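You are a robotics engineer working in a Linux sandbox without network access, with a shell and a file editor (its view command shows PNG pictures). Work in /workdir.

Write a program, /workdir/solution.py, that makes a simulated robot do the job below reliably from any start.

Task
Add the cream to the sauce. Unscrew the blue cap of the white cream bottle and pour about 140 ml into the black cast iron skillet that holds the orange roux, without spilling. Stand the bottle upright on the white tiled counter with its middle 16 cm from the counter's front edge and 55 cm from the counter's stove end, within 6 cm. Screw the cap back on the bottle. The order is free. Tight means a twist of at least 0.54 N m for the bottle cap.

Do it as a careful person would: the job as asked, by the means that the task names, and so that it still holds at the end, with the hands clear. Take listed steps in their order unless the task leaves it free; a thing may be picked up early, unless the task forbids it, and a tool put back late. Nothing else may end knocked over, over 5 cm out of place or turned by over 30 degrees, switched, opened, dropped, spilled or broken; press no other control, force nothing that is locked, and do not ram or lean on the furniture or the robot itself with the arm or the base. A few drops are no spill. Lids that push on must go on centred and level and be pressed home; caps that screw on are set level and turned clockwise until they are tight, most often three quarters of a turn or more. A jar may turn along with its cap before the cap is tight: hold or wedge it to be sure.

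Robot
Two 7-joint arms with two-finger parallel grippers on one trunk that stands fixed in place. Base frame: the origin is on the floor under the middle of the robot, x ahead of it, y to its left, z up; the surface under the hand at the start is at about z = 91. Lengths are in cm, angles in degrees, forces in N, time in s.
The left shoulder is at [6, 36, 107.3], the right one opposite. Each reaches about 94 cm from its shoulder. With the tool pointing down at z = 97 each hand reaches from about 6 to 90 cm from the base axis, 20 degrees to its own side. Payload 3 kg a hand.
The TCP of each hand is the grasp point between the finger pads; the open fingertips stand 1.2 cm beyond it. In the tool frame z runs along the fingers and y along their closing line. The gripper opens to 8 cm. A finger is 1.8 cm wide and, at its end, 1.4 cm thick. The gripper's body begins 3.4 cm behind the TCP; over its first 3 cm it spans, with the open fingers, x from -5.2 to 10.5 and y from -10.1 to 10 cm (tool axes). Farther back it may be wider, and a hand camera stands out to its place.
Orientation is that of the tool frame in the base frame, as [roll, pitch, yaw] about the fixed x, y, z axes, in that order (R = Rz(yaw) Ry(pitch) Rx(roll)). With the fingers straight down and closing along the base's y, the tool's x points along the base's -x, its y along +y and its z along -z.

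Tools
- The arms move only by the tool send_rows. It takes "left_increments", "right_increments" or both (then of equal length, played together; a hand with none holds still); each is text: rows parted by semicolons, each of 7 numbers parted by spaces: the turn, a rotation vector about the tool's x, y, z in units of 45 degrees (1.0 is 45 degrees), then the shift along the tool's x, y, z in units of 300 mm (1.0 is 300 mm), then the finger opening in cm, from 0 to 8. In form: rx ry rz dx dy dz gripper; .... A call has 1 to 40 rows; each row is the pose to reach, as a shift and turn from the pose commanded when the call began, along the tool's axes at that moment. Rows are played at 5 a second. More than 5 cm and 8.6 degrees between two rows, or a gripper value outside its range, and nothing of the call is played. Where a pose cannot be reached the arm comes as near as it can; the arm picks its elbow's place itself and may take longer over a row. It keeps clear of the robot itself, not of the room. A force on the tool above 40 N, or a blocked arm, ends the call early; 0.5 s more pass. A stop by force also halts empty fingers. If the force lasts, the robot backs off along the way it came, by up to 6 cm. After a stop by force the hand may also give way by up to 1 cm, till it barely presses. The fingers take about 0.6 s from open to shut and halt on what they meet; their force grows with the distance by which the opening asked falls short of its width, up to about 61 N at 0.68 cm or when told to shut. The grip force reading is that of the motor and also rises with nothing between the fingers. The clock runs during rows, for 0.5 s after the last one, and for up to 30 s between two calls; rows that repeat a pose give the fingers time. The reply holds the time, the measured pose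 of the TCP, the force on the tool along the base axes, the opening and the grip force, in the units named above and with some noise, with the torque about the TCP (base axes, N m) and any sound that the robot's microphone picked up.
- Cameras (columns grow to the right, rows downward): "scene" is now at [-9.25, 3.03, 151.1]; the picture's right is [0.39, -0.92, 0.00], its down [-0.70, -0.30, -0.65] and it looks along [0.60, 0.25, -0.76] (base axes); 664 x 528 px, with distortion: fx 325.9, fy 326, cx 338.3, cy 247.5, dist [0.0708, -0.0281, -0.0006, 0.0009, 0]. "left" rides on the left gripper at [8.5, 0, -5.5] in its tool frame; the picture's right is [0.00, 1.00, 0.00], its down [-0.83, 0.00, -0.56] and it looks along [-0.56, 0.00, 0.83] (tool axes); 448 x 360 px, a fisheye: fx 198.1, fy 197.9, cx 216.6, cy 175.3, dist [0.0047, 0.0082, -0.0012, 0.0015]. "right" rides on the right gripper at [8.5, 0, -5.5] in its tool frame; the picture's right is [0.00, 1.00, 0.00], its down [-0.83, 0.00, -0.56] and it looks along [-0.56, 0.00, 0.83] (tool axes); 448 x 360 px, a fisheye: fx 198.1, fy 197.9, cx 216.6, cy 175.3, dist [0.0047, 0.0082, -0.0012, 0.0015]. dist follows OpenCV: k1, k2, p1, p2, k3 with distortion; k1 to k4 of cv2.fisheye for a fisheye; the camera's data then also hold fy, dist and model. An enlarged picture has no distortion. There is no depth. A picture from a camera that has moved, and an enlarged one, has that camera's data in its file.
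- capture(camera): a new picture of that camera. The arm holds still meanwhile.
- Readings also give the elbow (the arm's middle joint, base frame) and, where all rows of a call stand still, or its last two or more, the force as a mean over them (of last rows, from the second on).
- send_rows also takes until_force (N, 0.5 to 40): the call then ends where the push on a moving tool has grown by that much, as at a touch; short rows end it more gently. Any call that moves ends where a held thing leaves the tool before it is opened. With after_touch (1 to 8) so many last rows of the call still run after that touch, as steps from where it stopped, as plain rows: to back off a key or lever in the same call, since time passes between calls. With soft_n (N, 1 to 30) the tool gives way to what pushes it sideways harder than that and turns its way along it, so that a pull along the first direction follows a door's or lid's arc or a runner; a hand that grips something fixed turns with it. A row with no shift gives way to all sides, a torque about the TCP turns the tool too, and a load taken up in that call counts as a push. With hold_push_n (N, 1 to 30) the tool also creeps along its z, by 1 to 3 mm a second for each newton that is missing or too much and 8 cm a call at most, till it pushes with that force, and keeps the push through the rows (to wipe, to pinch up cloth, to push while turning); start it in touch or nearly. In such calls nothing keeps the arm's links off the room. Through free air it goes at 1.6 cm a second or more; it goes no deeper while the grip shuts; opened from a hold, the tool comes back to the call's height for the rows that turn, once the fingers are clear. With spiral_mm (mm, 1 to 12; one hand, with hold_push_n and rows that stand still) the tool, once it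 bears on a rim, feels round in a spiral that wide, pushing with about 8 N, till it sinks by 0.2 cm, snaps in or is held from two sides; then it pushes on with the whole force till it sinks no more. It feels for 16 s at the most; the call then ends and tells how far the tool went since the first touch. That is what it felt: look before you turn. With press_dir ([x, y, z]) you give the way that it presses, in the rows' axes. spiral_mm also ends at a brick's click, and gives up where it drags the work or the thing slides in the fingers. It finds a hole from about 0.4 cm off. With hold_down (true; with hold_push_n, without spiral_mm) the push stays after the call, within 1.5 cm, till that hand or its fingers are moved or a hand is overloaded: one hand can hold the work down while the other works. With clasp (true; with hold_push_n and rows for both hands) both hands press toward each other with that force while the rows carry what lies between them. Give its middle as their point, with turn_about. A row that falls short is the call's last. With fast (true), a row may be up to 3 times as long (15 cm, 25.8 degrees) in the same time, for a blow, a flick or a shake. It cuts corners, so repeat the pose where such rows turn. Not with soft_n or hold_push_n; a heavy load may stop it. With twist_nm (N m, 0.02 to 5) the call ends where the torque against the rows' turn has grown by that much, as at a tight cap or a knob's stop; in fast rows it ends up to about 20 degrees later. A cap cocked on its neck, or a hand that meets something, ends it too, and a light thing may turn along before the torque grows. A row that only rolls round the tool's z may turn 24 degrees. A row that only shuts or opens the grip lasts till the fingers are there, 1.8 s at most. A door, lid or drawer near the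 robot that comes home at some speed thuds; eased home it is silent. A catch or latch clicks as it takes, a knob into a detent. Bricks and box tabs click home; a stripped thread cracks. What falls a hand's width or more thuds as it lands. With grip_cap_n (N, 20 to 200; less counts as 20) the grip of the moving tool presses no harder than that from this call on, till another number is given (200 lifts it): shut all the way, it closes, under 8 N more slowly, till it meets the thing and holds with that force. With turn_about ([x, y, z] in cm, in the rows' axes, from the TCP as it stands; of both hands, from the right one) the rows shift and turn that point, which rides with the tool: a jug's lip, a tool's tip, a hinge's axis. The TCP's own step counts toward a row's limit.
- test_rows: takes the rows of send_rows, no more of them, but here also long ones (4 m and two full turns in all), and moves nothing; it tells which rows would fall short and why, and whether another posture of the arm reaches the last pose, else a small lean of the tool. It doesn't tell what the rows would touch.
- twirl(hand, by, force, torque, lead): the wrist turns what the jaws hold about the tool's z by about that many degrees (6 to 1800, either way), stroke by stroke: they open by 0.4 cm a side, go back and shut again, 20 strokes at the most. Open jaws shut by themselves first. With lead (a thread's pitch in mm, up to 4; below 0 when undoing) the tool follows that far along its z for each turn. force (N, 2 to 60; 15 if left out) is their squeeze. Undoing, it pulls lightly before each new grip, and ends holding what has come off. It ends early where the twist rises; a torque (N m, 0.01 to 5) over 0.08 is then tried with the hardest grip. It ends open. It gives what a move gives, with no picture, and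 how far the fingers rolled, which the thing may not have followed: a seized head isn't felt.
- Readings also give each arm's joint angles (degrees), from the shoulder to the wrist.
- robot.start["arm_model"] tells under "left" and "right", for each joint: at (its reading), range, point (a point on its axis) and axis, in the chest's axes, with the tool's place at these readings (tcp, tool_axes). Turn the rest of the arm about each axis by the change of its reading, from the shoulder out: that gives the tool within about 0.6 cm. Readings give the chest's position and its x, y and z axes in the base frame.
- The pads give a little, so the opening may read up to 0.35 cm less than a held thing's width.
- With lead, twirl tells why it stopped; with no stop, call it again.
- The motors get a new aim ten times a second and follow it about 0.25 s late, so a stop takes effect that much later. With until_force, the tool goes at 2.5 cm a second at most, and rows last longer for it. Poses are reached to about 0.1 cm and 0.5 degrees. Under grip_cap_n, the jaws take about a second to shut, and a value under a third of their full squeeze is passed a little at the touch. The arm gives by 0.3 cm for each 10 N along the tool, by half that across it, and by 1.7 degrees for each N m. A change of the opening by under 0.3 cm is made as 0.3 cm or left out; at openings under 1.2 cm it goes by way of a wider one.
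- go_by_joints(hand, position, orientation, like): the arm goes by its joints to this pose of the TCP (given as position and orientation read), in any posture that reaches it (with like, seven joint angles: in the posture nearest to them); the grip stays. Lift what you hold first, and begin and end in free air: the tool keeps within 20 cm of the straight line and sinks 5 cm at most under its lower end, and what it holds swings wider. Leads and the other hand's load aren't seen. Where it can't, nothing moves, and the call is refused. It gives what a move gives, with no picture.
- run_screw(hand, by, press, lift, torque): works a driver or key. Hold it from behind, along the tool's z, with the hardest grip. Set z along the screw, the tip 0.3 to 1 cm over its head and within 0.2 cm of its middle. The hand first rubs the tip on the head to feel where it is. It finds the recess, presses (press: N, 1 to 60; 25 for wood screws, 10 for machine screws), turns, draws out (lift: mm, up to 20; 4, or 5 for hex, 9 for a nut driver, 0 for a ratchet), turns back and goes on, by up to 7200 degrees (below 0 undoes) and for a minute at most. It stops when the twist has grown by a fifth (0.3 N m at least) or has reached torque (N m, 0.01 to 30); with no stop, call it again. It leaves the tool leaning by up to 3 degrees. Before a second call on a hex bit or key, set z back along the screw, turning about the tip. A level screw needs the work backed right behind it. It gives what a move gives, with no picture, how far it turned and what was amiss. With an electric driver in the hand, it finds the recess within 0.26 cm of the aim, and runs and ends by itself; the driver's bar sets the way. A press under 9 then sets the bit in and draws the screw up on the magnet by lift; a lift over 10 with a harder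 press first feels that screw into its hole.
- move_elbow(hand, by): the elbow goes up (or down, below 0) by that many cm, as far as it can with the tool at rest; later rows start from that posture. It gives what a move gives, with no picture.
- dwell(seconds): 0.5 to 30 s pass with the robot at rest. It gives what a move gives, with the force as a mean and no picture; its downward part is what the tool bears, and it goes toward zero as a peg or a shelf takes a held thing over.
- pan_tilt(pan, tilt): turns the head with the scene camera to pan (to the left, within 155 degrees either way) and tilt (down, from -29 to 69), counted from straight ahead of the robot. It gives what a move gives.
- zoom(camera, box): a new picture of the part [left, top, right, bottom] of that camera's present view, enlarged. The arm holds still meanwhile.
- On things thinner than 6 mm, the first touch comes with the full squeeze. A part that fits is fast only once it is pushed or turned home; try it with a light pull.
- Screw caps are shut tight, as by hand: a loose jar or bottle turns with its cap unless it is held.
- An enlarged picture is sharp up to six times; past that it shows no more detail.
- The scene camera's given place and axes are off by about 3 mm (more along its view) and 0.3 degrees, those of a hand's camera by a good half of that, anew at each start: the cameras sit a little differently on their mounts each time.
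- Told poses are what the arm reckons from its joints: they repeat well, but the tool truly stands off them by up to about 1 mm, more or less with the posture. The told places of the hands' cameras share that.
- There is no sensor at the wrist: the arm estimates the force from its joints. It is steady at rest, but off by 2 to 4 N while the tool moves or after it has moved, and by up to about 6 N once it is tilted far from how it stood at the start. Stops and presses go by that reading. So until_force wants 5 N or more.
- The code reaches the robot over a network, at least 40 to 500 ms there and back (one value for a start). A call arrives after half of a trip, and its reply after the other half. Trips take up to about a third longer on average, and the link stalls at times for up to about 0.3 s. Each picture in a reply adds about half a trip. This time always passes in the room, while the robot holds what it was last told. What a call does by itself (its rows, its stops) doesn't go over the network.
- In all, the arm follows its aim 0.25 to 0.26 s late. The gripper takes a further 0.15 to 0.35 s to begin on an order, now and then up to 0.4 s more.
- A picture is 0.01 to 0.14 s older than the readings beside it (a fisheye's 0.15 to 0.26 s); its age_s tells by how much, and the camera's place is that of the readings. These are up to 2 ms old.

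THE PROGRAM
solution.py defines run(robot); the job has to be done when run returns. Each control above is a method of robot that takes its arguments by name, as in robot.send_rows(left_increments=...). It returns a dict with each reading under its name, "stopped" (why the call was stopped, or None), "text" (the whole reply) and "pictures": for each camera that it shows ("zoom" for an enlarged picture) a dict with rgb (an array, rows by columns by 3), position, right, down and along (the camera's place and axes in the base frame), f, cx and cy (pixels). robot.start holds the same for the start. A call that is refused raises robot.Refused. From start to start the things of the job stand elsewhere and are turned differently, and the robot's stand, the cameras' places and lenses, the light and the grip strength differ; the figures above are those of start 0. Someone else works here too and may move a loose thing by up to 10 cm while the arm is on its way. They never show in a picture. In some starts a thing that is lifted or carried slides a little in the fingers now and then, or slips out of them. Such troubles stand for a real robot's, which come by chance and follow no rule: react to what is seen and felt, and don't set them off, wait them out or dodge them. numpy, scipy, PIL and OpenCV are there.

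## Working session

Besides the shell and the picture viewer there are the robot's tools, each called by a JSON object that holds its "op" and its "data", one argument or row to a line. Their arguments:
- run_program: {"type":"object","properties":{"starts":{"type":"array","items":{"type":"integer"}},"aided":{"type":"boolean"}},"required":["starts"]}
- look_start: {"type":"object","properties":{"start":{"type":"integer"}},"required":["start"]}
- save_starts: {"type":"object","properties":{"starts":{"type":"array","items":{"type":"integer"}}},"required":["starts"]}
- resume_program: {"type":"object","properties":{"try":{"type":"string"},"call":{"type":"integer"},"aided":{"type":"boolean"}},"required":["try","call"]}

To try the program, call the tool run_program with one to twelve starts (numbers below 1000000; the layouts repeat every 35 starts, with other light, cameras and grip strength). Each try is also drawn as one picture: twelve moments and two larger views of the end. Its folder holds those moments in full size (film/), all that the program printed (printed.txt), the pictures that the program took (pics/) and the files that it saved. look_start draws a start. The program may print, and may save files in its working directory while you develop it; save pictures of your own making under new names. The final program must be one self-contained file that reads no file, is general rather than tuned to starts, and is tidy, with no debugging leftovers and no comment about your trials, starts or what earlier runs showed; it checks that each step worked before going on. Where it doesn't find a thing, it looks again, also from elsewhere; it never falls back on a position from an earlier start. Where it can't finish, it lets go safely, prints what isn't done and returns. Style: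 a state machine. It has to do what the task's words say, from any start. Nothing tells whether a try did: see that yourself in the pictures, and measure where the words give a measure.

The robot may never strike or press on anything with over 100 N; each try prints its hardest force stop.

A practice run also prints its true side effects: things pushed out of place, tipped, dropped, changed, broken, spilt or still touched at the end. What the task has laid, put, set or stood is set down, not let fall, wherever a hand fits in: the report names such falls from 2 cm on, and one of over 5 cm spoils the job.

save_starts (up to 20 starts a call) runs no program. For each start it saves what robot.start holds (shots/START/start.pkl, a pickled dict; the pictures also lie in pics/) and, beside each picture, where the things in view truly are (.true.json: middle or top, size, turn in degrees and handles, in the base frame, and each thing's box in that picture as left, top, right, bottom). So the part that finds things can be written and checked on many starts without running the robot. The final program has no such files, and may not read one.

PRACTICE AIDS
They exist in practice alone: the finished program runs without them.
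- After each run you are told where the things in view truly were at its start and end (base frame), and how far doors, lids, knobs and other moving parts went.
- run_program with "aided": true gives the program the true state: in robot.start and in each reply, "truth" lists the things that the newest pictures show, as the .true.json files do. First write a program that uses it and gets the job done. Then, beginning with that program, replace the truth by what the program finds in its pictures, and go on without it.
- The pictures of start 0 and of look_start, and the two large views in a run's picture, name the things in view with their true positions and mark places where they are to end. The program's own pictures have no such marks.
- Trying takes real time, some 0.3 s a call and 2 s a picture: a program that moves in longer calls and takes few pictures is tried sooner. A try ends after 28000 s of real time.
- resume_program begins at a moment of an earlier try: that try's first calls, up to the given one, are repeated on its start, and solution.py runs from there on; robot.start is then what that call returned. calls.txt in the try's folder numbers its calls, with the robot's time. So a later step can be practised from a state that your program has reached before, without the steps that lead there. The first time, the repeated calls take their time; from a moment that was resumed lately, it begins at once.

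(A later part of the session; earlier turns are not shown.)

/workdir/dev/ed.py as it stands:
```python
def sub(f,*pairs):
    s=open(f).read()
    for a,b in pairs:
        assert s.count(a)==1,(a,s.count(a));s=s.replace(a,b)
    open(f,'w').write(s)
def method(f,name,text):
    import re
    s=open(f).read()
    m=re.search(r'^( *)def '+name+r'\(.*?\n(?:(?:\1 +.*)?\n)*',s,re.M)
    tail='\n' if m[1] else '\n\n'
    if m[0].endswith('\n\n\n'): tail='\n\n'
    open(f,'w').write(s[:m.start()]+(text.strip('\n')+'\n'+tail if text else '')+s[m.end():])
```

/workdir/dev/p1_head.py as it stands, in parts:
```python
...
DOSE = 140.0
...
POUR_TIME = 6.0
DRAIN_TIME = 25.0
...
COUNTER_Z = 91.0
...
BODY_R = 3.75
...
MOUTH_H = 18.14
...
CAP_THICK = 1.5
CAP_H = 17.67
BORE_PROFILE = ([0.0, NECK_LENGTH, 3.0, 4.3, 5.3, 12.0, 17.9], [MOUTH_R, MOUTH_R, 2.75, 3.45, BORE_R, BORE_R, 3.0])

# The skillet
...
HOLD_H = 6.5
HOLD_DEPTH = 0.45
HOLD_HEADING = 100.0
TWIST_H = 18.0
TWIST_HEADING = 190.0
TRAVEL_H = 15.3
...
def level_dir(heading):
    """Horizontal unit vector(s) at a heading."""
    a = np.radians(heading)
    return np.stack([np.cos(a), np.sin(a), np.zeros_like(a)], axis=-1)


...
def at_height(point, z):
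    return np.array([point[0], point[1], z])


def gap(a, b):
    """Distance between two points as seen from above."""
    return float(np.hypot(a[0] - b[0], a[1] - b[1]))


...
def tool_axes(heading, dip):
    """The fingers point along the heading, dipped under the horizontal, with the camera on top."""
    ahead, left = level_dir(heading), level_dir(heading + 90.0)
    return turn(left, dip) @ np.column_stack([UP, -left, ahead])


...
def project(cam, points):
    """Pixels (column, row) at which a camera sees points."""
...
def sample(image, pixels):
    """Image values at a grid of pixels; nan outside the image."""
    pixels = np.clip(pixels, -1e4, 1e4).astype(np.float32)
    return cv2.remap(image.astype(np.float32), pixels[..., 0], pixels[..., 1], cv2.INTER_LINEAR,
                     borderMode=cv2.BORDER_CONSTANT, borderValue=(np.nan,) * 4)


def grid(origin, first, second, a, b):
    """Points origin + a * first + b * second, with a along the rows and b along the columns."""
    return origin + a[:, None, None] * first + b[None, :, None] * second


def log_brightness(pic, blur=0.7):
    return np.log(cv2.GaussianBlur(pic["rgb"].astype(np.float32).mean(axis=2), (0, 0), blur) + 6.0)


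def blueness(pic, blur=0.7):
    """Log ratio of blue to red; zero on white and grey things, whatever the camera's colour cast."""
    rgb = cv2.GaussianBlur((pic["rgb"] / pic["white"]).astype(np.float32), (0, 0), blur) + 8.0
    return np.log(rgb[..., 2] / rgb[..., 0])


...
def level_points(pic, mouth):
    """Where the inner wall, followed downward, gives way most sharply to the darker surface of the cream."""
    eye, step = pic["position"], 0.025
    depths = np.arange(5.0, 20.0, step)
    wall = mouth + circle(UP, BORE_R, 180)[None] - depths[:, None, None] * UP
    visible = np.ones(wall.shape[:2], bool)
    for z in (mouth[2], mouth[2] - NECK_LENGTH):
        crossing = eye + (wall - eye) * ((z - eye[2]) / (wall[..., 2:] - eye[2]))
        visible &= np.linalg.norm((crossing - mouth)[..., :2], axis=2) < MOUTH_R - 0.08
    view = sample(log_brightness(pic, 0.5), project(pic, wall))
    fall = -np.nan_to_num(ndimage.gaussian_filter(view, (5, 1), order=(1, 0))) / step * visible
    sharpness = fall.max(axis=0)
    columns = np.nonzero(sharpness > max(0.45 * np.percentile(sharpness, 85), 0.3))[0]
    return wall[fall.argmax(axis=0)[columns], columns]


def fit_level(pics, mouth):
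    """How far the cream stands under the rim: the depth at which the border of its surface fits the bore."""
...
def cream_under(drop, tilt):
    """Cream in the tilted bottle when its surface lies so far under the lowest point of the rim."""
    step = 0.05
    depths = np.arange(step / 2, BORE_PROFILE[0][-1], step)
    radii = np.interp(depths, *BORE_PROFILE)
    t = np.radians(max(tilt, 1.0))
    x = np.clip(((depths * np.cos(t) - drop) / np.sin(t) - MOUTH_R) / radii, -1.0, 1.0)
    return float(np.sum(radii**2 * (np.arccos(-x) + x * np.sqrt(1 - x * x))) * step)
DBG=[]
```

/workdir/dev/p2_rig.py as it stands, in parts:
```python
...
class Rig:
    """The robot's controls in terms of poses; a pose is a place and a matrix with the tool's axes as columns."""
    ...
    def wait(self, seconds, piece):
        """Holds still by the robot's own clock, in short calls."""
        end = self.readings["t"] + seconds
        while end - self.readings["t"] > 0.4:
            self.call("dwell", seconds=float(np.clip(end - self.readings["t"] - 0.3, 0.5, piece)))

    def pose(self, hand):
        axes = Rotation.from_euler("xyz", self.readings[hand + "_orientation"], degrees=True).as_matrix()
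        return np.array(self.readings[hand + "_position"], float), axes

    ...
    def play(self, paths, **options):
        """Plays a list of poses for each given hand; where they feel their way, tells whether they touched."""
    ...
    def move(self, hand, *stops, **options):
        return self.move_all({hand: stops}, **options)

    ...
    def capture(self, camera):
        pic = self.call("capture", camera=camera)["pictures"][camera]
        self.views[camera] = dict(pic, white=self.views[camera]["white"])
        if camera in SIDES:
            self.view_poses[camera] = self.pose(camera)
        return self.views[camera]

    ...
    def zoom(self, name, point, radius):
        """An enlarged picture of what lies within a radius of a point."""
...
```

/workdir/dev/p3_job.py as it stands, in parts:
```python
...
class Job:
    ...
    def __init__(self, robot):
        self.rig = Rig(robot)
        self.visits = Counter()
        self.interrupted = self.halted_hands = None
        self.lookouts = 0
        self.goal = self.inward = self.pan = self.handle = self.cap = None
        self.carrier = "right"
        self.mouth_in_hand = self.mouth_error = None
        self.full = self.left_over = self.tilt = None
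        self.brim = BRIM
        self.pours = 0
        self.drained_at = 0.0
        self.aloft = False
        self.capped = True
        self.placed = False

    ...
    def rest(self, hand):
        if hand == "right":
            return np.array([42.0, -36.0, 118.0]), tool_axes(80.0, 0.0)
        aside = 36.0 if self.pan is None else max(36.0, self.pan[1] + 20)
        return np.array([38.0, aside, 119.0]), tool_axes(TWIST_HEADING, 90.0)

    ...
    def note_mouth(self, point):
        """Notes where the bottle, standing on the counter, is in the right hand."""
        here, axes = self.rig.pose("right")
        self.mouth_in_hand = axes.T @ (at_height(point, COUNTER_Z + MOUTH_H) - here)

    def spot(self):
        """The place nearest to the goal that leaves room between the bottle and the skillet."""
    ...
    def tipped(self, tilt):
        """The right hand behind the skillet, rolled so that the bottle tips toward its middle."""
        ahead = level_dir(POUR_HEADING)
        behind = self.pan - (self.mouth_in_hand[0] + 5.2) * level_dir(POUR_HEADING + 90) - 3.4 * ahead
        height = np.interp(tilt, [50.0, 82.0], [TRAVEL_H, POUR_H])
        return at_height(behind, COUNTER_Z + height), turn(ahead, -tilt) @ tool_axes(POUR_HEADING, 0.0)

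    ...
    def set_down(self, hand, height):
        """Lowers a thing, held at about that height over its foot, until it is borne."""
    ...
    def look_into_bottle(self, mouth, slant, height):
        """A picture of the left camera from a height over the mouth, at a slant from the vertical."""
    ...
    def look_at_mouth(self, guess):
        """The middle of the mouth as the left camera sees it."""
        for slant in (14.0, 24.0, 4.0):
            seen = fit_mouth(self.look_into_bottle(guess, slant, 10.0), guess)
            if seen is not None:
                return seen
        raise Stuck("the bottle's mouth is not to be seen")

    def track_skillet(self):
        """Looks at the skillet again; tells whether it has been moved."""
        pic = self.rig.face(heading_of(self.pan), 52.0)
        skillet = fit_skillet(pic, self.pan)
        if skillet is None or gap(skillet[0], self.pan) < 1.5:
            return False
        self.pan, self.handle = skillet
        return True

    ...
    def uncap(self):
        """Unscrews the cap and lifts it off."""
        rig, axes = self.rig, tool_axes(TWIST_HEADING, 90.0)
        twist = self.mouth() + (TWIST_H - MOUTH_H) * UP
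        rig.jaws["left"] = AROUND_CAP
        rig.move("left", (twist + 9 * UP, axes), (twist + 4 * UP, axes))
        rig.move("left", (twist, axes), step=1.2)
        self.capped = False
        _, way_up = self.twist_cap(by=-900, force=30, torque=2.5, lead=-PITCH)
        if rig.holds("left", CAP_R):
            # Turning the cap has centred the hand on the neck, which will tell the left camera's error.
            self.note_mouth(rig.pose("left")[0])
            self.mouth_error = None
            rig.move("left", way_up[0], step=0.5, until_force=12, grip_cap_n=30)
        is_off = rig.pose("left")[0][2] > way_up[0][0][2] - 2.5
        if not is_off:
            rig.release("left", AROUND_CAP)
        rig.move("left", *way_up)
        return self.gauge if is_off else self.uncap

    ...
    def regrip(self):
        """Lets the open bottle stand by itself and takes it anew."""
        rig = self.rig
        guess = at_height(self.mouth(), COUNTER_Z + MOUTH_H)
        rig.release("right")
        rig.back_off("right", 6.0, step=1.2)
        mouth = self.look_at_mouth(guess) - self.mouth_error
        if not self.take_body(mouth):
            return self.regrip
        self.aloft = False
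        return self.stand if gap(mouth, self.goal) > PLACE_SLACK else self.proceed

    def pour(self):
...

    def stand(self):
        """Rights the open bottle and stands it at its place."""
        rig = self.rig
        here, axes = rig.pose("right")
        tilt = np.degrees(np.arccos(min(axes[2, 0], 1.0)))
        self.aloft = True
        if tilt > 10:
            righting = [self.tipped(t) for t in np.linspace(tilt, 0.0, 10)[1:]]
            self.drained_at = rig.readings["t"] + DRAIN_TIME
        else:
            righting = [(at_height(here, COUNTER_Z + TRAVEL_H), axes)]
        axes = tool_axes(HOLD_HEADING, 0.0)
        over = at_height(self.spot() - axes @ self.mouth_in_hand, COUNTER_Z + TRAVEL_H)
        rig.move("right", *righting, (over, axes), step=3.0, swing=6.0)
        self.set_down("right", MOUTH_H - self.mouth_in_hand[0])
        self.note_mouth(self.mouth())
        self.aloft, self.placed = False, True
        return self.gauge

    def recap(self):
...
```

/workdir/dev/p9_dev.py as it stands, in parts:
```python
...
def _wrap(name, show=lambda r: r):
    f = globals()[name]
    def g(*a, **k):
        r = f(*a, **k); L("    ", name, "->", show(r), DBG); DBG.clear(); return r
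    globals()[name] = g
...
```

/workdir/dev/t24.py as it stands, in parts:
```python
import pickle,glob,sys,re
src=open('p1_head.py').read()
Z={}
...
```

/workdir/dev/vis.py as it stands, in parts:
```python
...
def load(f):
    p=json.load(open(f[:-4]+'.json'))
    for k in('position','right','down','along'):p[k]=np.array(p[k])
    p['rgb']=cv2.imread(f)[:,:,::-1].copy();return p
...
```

```bash
cd /workdir/dev; cat > t25.py <<'E'
from p1_head import *
import pickle,glob
def label_height(pic, pose):
    here, axes = pose
    heights = np.arange(-0.5, 7.0, 0.05)
    a = np.radians(np.arange(-40.0, 41.0, 1.0))[:, None]
    ring = here + HOLD_DEPTH * axes[:, 2] + BODY_R * (np.sin(a) * axes[:, 1] - np.cos(a) * axes[:, 2])
    view = sample(blueness(pic, 1.5), project(pic, ring + heights[:, None, None] * axes[:, 0]))
    motley = ndimage.gaussian_filter1d(np.nan_to_num(view.std(axis=1)), 2)
    return heights[motley.argmax()], motley.max(), np.sort(motley[np.abs(heights-heights[motley.argmax()])>1.2])[-1]
for d in sorted(glob.glob('../runs/021_*')):
    o=[]
    for f in sorted(glob.glob(d+'/r_*.pkl')):
        z=pickle.load(open(f,'rb'));o.append('%.2f (%.2f %.2f)'%label_height(z['pic'],z['pose']))
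    print(d[-2:],*o)
E
python3 t25.py
```

```text
14 5.20 (0.26 0.08) 5.30 (0.30 0.07) 5.35 (0.29 0.18) 5.25 (0.30 0.07)
16 5.25 (0.26 0.07) 5.30 (0.30 0.07) 5.30 (0.30 0.08) 5.25 (0.31 0.06)
19 5.20 (0.27 0.08) 4.30 (0.26 0.06) 4.30 (0.25 0.07) 4.25 (0.25 0.06)
21 5.70 (0.29 0.08) 5.65 (0.33 0.07) 5.45 (0.30 0.07) 5.45 (0.31 0.07)
22 5.15 (0.24 0.03) 5.15 (0.26 0.04) 5.25 (0.27 0.04) 5.30 (0.29 0.05)
24 4.95 (0.30 0.08) 4.95 (0.36 0.08) 5.05 (0.33 0.08) 5.00 (0.37 0.08)
28 5.60 (0.25 0.09) 5.55 (0.30 0.08) 5.70 (0.37 0.09) 5.65 (0.30 0.08)
31 5.00 (0.26 0.06) 5.00 (0.28 0.05) 4.40 (0.23 0.05) 4.30 (0.23 0.04)
32 5.35 (0.24 0.08) 5.40 (0.31 0.08) 5.45 (0.32 0.14) 5.35 (0.31 0.08)
33 5.35 (0.29 0.09) 5.35 (0.33 0.09) 5.30 (0.33 0.09) 5.30 (0.33 0.09)
34 5.35 (0.26 0.08) 5.40 (0.30 0.07) 5.40 (0.31 0.08) 5.00 (0.26 0.07)
t4 5.15 (0.26 0.07) 5.00 (0.30 0.08) 5.05 (0.29 0.08) 5.35 (0.33 0.09)
```

```bash
cd /workdir/dev; cat > t26.py <<'E'
from p1_head import *
import pickle,glob
rows=[]
for s in (34,19,33,22):
    d=f'../runs/021_start{s}'
    Z=[pickle.load(open(f,'rb')) for f in sorted(glob.glob(d+'/z_*.pkl'))]
    Z=[z for z in Z if z['who'][0]=='look_into_bottle']
    top=[z for z in Z if z['pic']['position'][2]-z['point'][2]<4.2]
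    sl=[z for z in Z if 7.5<z['pic']['position'][2]-z['point'][2]<8.5]
    ims=[]
    for z in (top[0],sl[0],top[3],sl[-1]):
        m=z['point'];pic=z['pic'];a=np.arange(-2,2,.0125)
        v=sample(log_brightness(pic,1.5),project(pic,grid(m,level_dir(10.),level_dir(100.),a,a)))
        c=v[90:-90,90:-90];lo,hi=np.nanpercentile(c,1),np.nanpercentile(c,99)+.15
        ims.append(np.clip((np.nan_to_num(v)-lo)/(hi-lo)*255,0,255))
        DBG.clear();print(s,fit_level([pic],m),DBG,np.exp(lo))
    rows.append(np.hstack(ims))
cv2.imwrite('/tmp/m.png',np.vstack(rows).astype(np.uint8))
E
python3 t26.py
```

```text
34 10.393160362246531 [(array([ 0.02135742, -0.02229056, 10.39316036]), 100, 105)] 31.3874
34 None [] 34.962555
34 None [(array([ 0.14267992,  0.5111849 , 11.94109092]), 38, 81)] 25.160324
34 None [(array([-0.80173553,  0.25176251,  9.27369391]), 24, 69)] 26.645102
19 9.48532395781258 [(array([0.0549365 , 0.01246329, 9.48532396]), 105, 126)] 26.86756
19 None [(array([-0.4209454 , -1.19636817,  4.        ]), 11, 54)] 31.048426
19 12.7904193347623 [(array([ 0.04814241,  0.0268543 , 12.79041933]), 84, 159)] 21.425766
19 12.186866439071219 [(array([ 0.02777025, -0.02955329, 12.18686644]), 46, 69)] 19.702656
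33 10.17815869149025 [(array([-0.03423422, -0.03498532, 10.17815869]), 104, 104)] 23.603664
33 None [(array([ 0.15797046,  0.07433482, 10.18504021]), 22, 54)] 29.033403
33 13.639126314613526 [(array([-0.11105513, -0.04230777, 13.63912631]), 60, 91)] 20.20888
33 None [(array([ 0.58527505,  0.69300639, 12.43340338]), 14, 69)] 18.61187
22 10.249383462141013 [(array([ 7.09859805e-03, -4.55139915e-02,  1.02493835e+01]), 122, 122)] 24.244816
22 None [(array([-0.51081406, -1.15532176,  4.        ]), 9, 53)] 31.573532
22 13.892593289274542 [(array([-0.08210326, -0.17395048, 13.89259329]), 89, 121)] 22.159258
22 None [(array([-1.67619194,  0.49409186,  8.07558229]), 25, 69)] 22.36555
```

View /tmp/m.png

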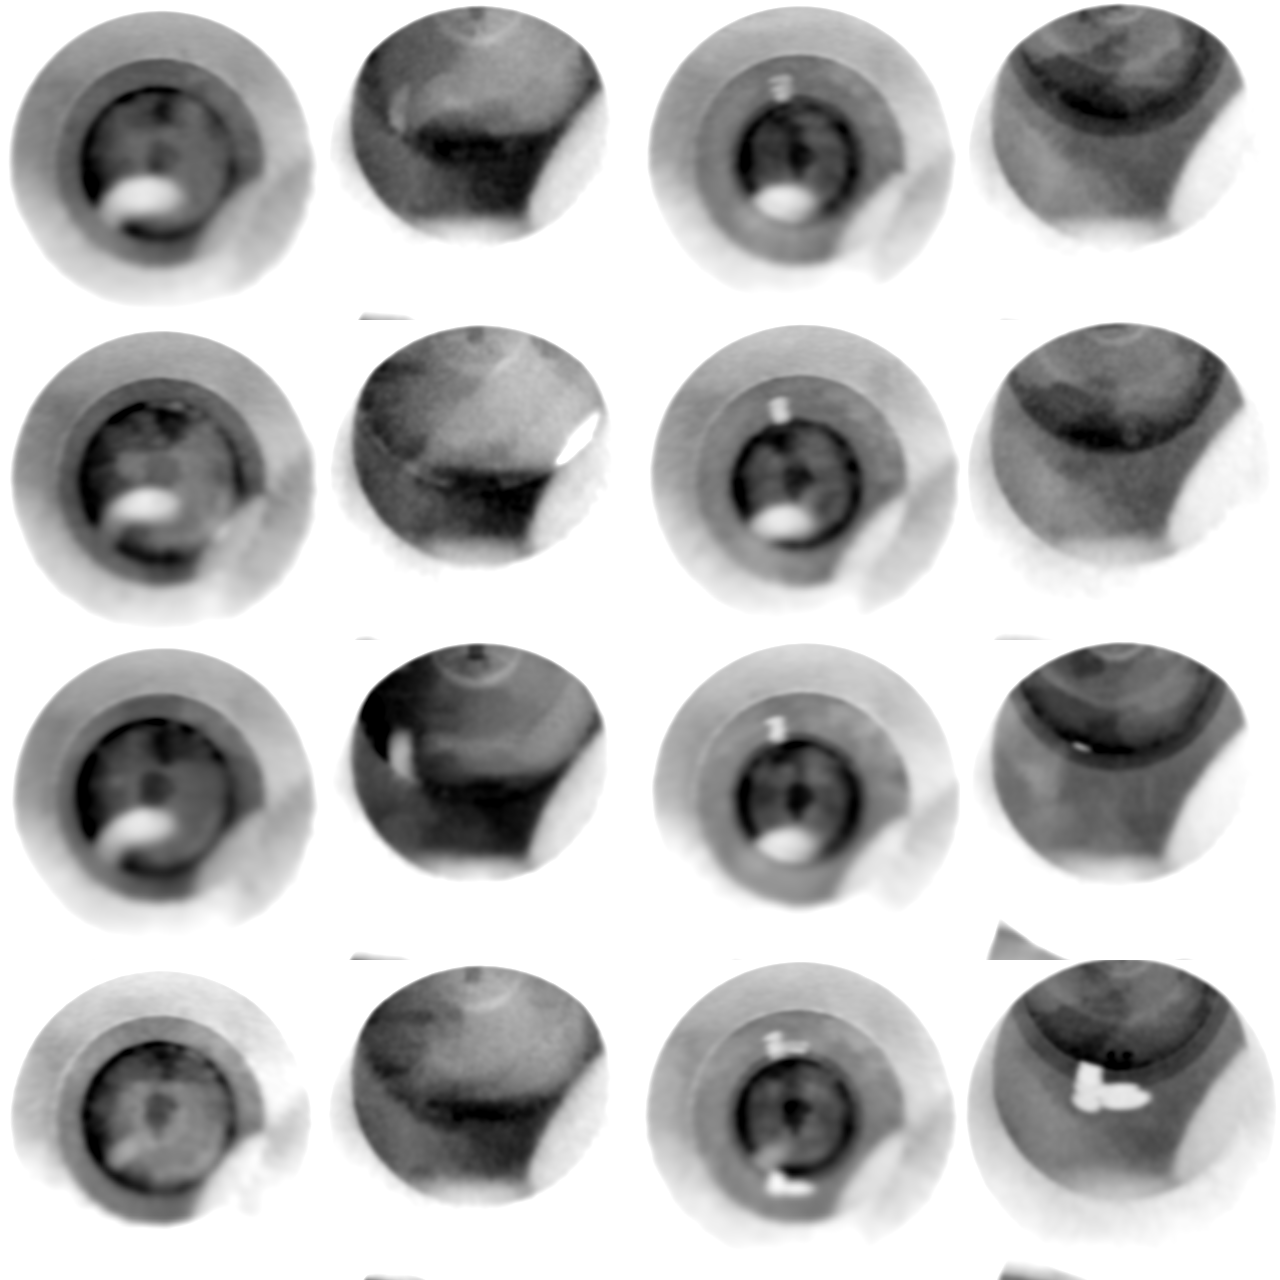

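```bash
cd /workdir/dev; python3 - <<'E'
from ed import *
sub('p1_head.py',
("ndimage.gaussian_filter(view, (5, 1), order=(1, 0))",'ndimage.gaussian_filter(view, (5, 3), order=(1, 0), mode=("nearest", "wrap"))'),
("CAP_H = 17.67\n","CAP_H = 17.67\nLABEL_H = 11.8\n"),
("HOLD_HEADING = 100.0\n","HOLD_HEADING = 100.0\nSAG_SLACK = 1.8\n"))
sub('p1_head.py',('''    fall = -np.nan_to_num(ndimage.gaussian_filter(view, (5, 3), order=(1, 0), mode=("nearest", "wrap"))) / step * visible
''','''    slope = ndimage.gaussian_filter(view, (5, 3), order=(1, 0), mode=("nearest", "wrap")) / step
    fall = -np.nan_to_num(slope) * visible
'''))
method('p1_head.py','fit_level','''
def fit_level(pic, mouth):
    """How far the cream stands under the rim: the depth at which the border of its surface fits the bore."""
    eye, points = pic["position"], level_points(pic, mouth)
    if len(points) < 50:
        return None

    def misfit(guess):
        onto = (mouth[2] - guess[2] - eye[2]) / (points - eye)[:, 2:]
        offsets = (eye + onto * (points - eye) - mouth)[:, :2] - guess[:2]
        return np.r_[np.linalg.norm(offsets, axis=1) - np.interp(guess[2], *BORE_PROFILE), 0.2 * guess[:2]]

    starts = np.percentile(mouth[2] - points[:, 2], (20, 50, 80))
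    bounds = [-2.0, -2.0, 4.0], [2.0, 2.0, 21.0]
    fit = min((least_squares(misfit, [0, 0, depth], bounds=bounds, loss="cauchy", f_scale=0.03) for depth in starts),
              key=lambda fit: fit.cost)
    agreeing = np.sum(np.abs(fit.fun[:-2]) < 0.04)
    DBG.append((fit.x,agreeing.item(),len(points)))
    return fit.x[2] if agreeing > max(45, 0.5 * len(points)) and np.hypot(*fit.x[:2]) < 0.4 else None


def find_pennants(pic, pose):
    """How far over the fingers the label's band of coloured pennants stands on the held bottle."""
    here, axes = pose
    heights = np.arange(0.0, 7.0, 0.05)
    a = np.radians(np.arange(-40.0, 41.0))[:, None]
    wall = here + HOLD_DEPTH * axes[:, 2] + BODY_R * (np.sin(a) * axes[:, 1] - np.cos(a) * axes[:, 2])
    view = sample(blueness(pic, 1.5), project(pic, wall + heights[:, None, None] * axes[:, 0]))
    motley = ndimage.gaussian_filter1d(np.nan_to_num(view.std(axis=1)), 2)
    return heights[motley.argmax()] if motley.max() > 0.12 else 0.0
''')
method('p3_job.py','gauge','''
    def check_hold(self):
        """Sees where the open bottle stands in the right hand."""
        seen = self.look_at_mouth(self.mouth())
        if self.mouth_error is None:
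            self.mouth_error = seen - self.mouth()
        self.note_mouth(seen - self.mouth_error)
        height, _, depth = self.mouth_in_hand
        is_true = abs(depth - HOLD_DEPTH) < 0.25 and abs(MOUTH_H - HOLD_H - height) < 0.5
        return self.gauge if is_true else self.regrip
''')
method('p3_job.py','proceed','')
sub('p3_job.py',
("return self.gauge if is_off else self.uncap","return self.check_hold if is_off else self.uncap"),
('''PLACE_SLACK else self.proceed
''','''PLACE_SLACK else self.gauge

    def gauge(self):
        """Reads how much cream the bottle holds, once its wall has drained."""
        self.rig.wait(self.drained_at - self.rig.readings["t"], piece=5.0)
        mouth = self.mouth() + self.mouth_error
        slant = (0.0, 4.0, -4.0)[self.blind_looks % 3]
        depths = [fit_level(self.look_into_bottle(mouth, slant, height), mouth) for height in (4.4, 3.9, 3.5)]
        amounts = [cream_under(depth, 0.0) for depth in depths if depth]
        if len(amounts) < 2:
            self.blind_looks += 1
            if self.full is None or self.blind_looks < 3:
                return self.gauge
        elif self.full is None:
            self.full = self.left_over = np.median(amounts)
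        else:
            self.left_over = min(amounts, key=lambda amount: abs(amount - self.left_over))
        return self.recap if self.pouring_over else self.lift
'''),
('''    def track_skillet(self):''','''    def sag(self):
        """How far the bottle has slid down in the right hand."""
        return LABEL_H - HOLD_H - find_pennants(self.rig.capture("right"), self.rig.pose("right"))

    def track_skillet(self):'''),
("        self.lookouts = 0\n","        self.lookouts = self.blind_looks = 0\n"))
method('p3_job.py','pour','''
    def lift(self):
        """Takes the open bottle to the back of the skillet, unless it slides in the hand."""
        rig = self.rig
        rig.move("left", (at_height(rig.pose("left")[0], 117.0), self.rest("left")[1]), self.rest("left"))
        self.track_skillet()
        here, axes = rig.pose("right")
        self.aloft, self.placed = True, False
        rig.move("right", (at_height(here, COUNTER_Z + TRAVEL_H), axes), step=2.0)
        if self.sag() > SAG_SLACK:
            return self.stand
        rig.move("right", self.tipped(0.0), step=3.0, swing=6.0)
        if self.track_skillet():
            rig.move("right", self.tipped(0.0), step=3.0)
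        return self.stand if self.sag() > SAG_SLACK else self.pour

    def pour(self):
        """Tips the bottle over the skillet to the tilt at which it keeps back all but the dose."""
        if self.tilt:
            self.brim = brentq(lambda brim: cream_under(-brim, self.tilt) - self.left_over, -3.0, 5.0)
            self.tilt = None
        tilt = brentq(lambda tilt: cream_under(-self.brim, tilt) - max(self.full - DOSE, 10.0), 5.0, 175.0)
        self.rig.play({"right": [self.tipped(t) for t in np.r_[3:tilt - 40:6, tilt - 38:tilt + 1:2]]})
        self.left_over, self.pours = self.full - DOSE, self.pours + 1
        self.rig.wait(POUR_TIME, piece=1.0)
        self.tilt = tilt
        return self.stand
''')
method('p3_job.py','stand','''
    def stand(self):
        """Rights the open bottle and stands it at its place."""
        rig = self.rig
        self.aloft = True
        tilt = np.degrees(np.arccos(min(rig.pose("right")[1][2, 0], 1.0)))
        if tilt > 10:
            self.drained_at = rig.readings["t"] + DRAIN_TIME
            rig.move("right", *map(self.tipped, np.linspace(tilt, 0.0, 10)[1:]), step=3.0, swing=6.0)
        (here, axes), end_axes = rig.pose("right"), tool_axes(HOLD_HEADING, 0.0)
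        high = COUNTER_Z + TRAVEL_H + max(self.sag(), 0.0)
        over = at_height(self.spot() - end_axes @ self.mouth_in_hand, high)
        if gap(here, over) > 3:
            rig.move("right", (at_height(here, high), axes), (over, end_axes), step=3.0, swing=6.0)
        self.set_down("right", MOUTH_H - self.mouth_in_hand[0])
        self.note_mouth(self.mouth())
        self.aloft, self.placed = False, True
        return self.check_hold
''')
E
cat > t27.py <<'E'
from p1_head import *
import pickle,glob,re
for d in sorted(glob.glob('../runs/019_*')):
    z=[pickle.load(open(f,'rb')) for f in sorted(glob.glob(d+'/z_*.pkl'))]
    z=[q for q in z if q['who'][0]=='look_into_bottle' and q['pic']['position'][2]-q['point'][2]<6]
    print(d[-2:],*['%.1f/%.0f:%.2f'%(q['pic']['position'][2]-q['point'][2],10*gap(q['pic']['position'],q['point']),fit_level(q['pic'],q['point']) or 0) for q in z])
for d in sorted(glob.glob('../runs/0[12]*')):
    try:s=open(d+'/log.txt').read()
    except: continue
    m=re.findall(r"STATE (approach|carry).*?'cap': array\(\[([^\]]*)\]",s)
    if len(m)>1:
        p=[np.array(x[1].split(','),float) for x in m];print(d[8:],round(gap(p[0],p[1]),1),end='; ')
E
python3 t27.py
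```

```text
10 3.7/0:9.36 4.8/0:9.42 3.7/1:13.18 4.9/2:13.25
11 3.8/0:8.72 4.8/1:8.72 5.5/7:8.28 3.7/1:12.56 4.8/1:12.41
12 3.8/1:8.84 4.8/0:8.79 3.8/0:12.54 4.8/1:12.54
13 3.7/1:9.64 4.8/1:9.66 3.8/0:13.49 4.8/0:13.48 5.5/8:13.22
14 3.7/1:10.61 4.9/1:10.58 3.7/1:14.09 4.8/1:14.17
15 3.8/1:8.93 4.7/0:8.94 3.7/1:12.51 4.9/1:12.53
16 3.7/0:10.47 4.9/1:10.50 3.7/1:14.25 4.9/0:14.16
17 3.8/0:10.04 4.8/1:10.08 3.7/1:13.92 4.8/1:13.95
18 3.7/1:9.15 4.8/1:9.14 5.5/8:0.00 3.7/1:9.07 4.8/0:9.11 5.5/8:9.06 3.7/1:9.13 4.8/0:9.14 3.7/0:12.78 4.9/0:12.93
t4 3.7/0:7.92 4.8/1:0.00 3.7/0:11.63 4.8/2:11.69
013_start1 0.9; 013_start6 0.1; 014_start2 1.2; 014_start26 2.5; 014_start3 0.3; 014_start4 0.3; 014_start6 1.0; 014_start7 2.9; 016_start3 2.5; 016_start8 2.3; 016_start9 0.7; 019_start10 0.8; 019_start11 0.6; 019_start12 0.3; 019_start13 1.0; 019_start14 2.4; 019_start15 0.4; 019_start16 1.0; 019_start17 0.8; 019_start18 0.5; 019_start4 0.4; 020_start19 0.6; 020_start20 1.6; 020_start21 2.3; 020_start22 1.6; 020_start23 1.5; 020_start24 0.7; 020_start25 0.9; 020_start27 0.7; 020_start28 1.4; 020_start29 0.4; 020_start30 1.3; 020_start5 0.9; 021_start14 2.4; 021_start16 1.0; 021_start19 0.6; 021_start21 2.3; 021_start22 1.6; 021_start24 0.7; 021_start28 1.4; 021_start31 2.7; 021_start32 1.6; 021_start33 3.8; 021_start34 3.2; 021_start4 0.4; 
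```

```bash
cd /workdir/dev; python3 - <<'E'
from ed import *
sub('p3_job.py',("(0.0, 4.0, -4.0)","(0.0, 5.0, 10.0)"),("(4.4, 3.9, 3.5)","(3.9, 3.75, 3.6)"))
E
cat > datagrab.py <<'E'
_w=Rig.wait
def _c3(self,seconds,piece):
    if piece==1.0: self.zoom('scene',self.pose('right')[0]+self.pose('right')[1][:,0]*9,20)
    return _w(self,seconds,piece)
Rig.wait=_c3
_wrap('find_pennants')
E
cat p1_head.py p2_rig.py p3_job.py p9_dev.py datagrab.py > ../solution.py; python3 -m pyflakes ../solution.py 2>&1 | head; python3 -m py_compile ../solution.py; grep -n "proceed\|self.pour\b" p3_job.py
```

```text
python3.13: No module named pyflakes
414:        return self.stand if self.sag() > SAG_SLACK else self.pour
```

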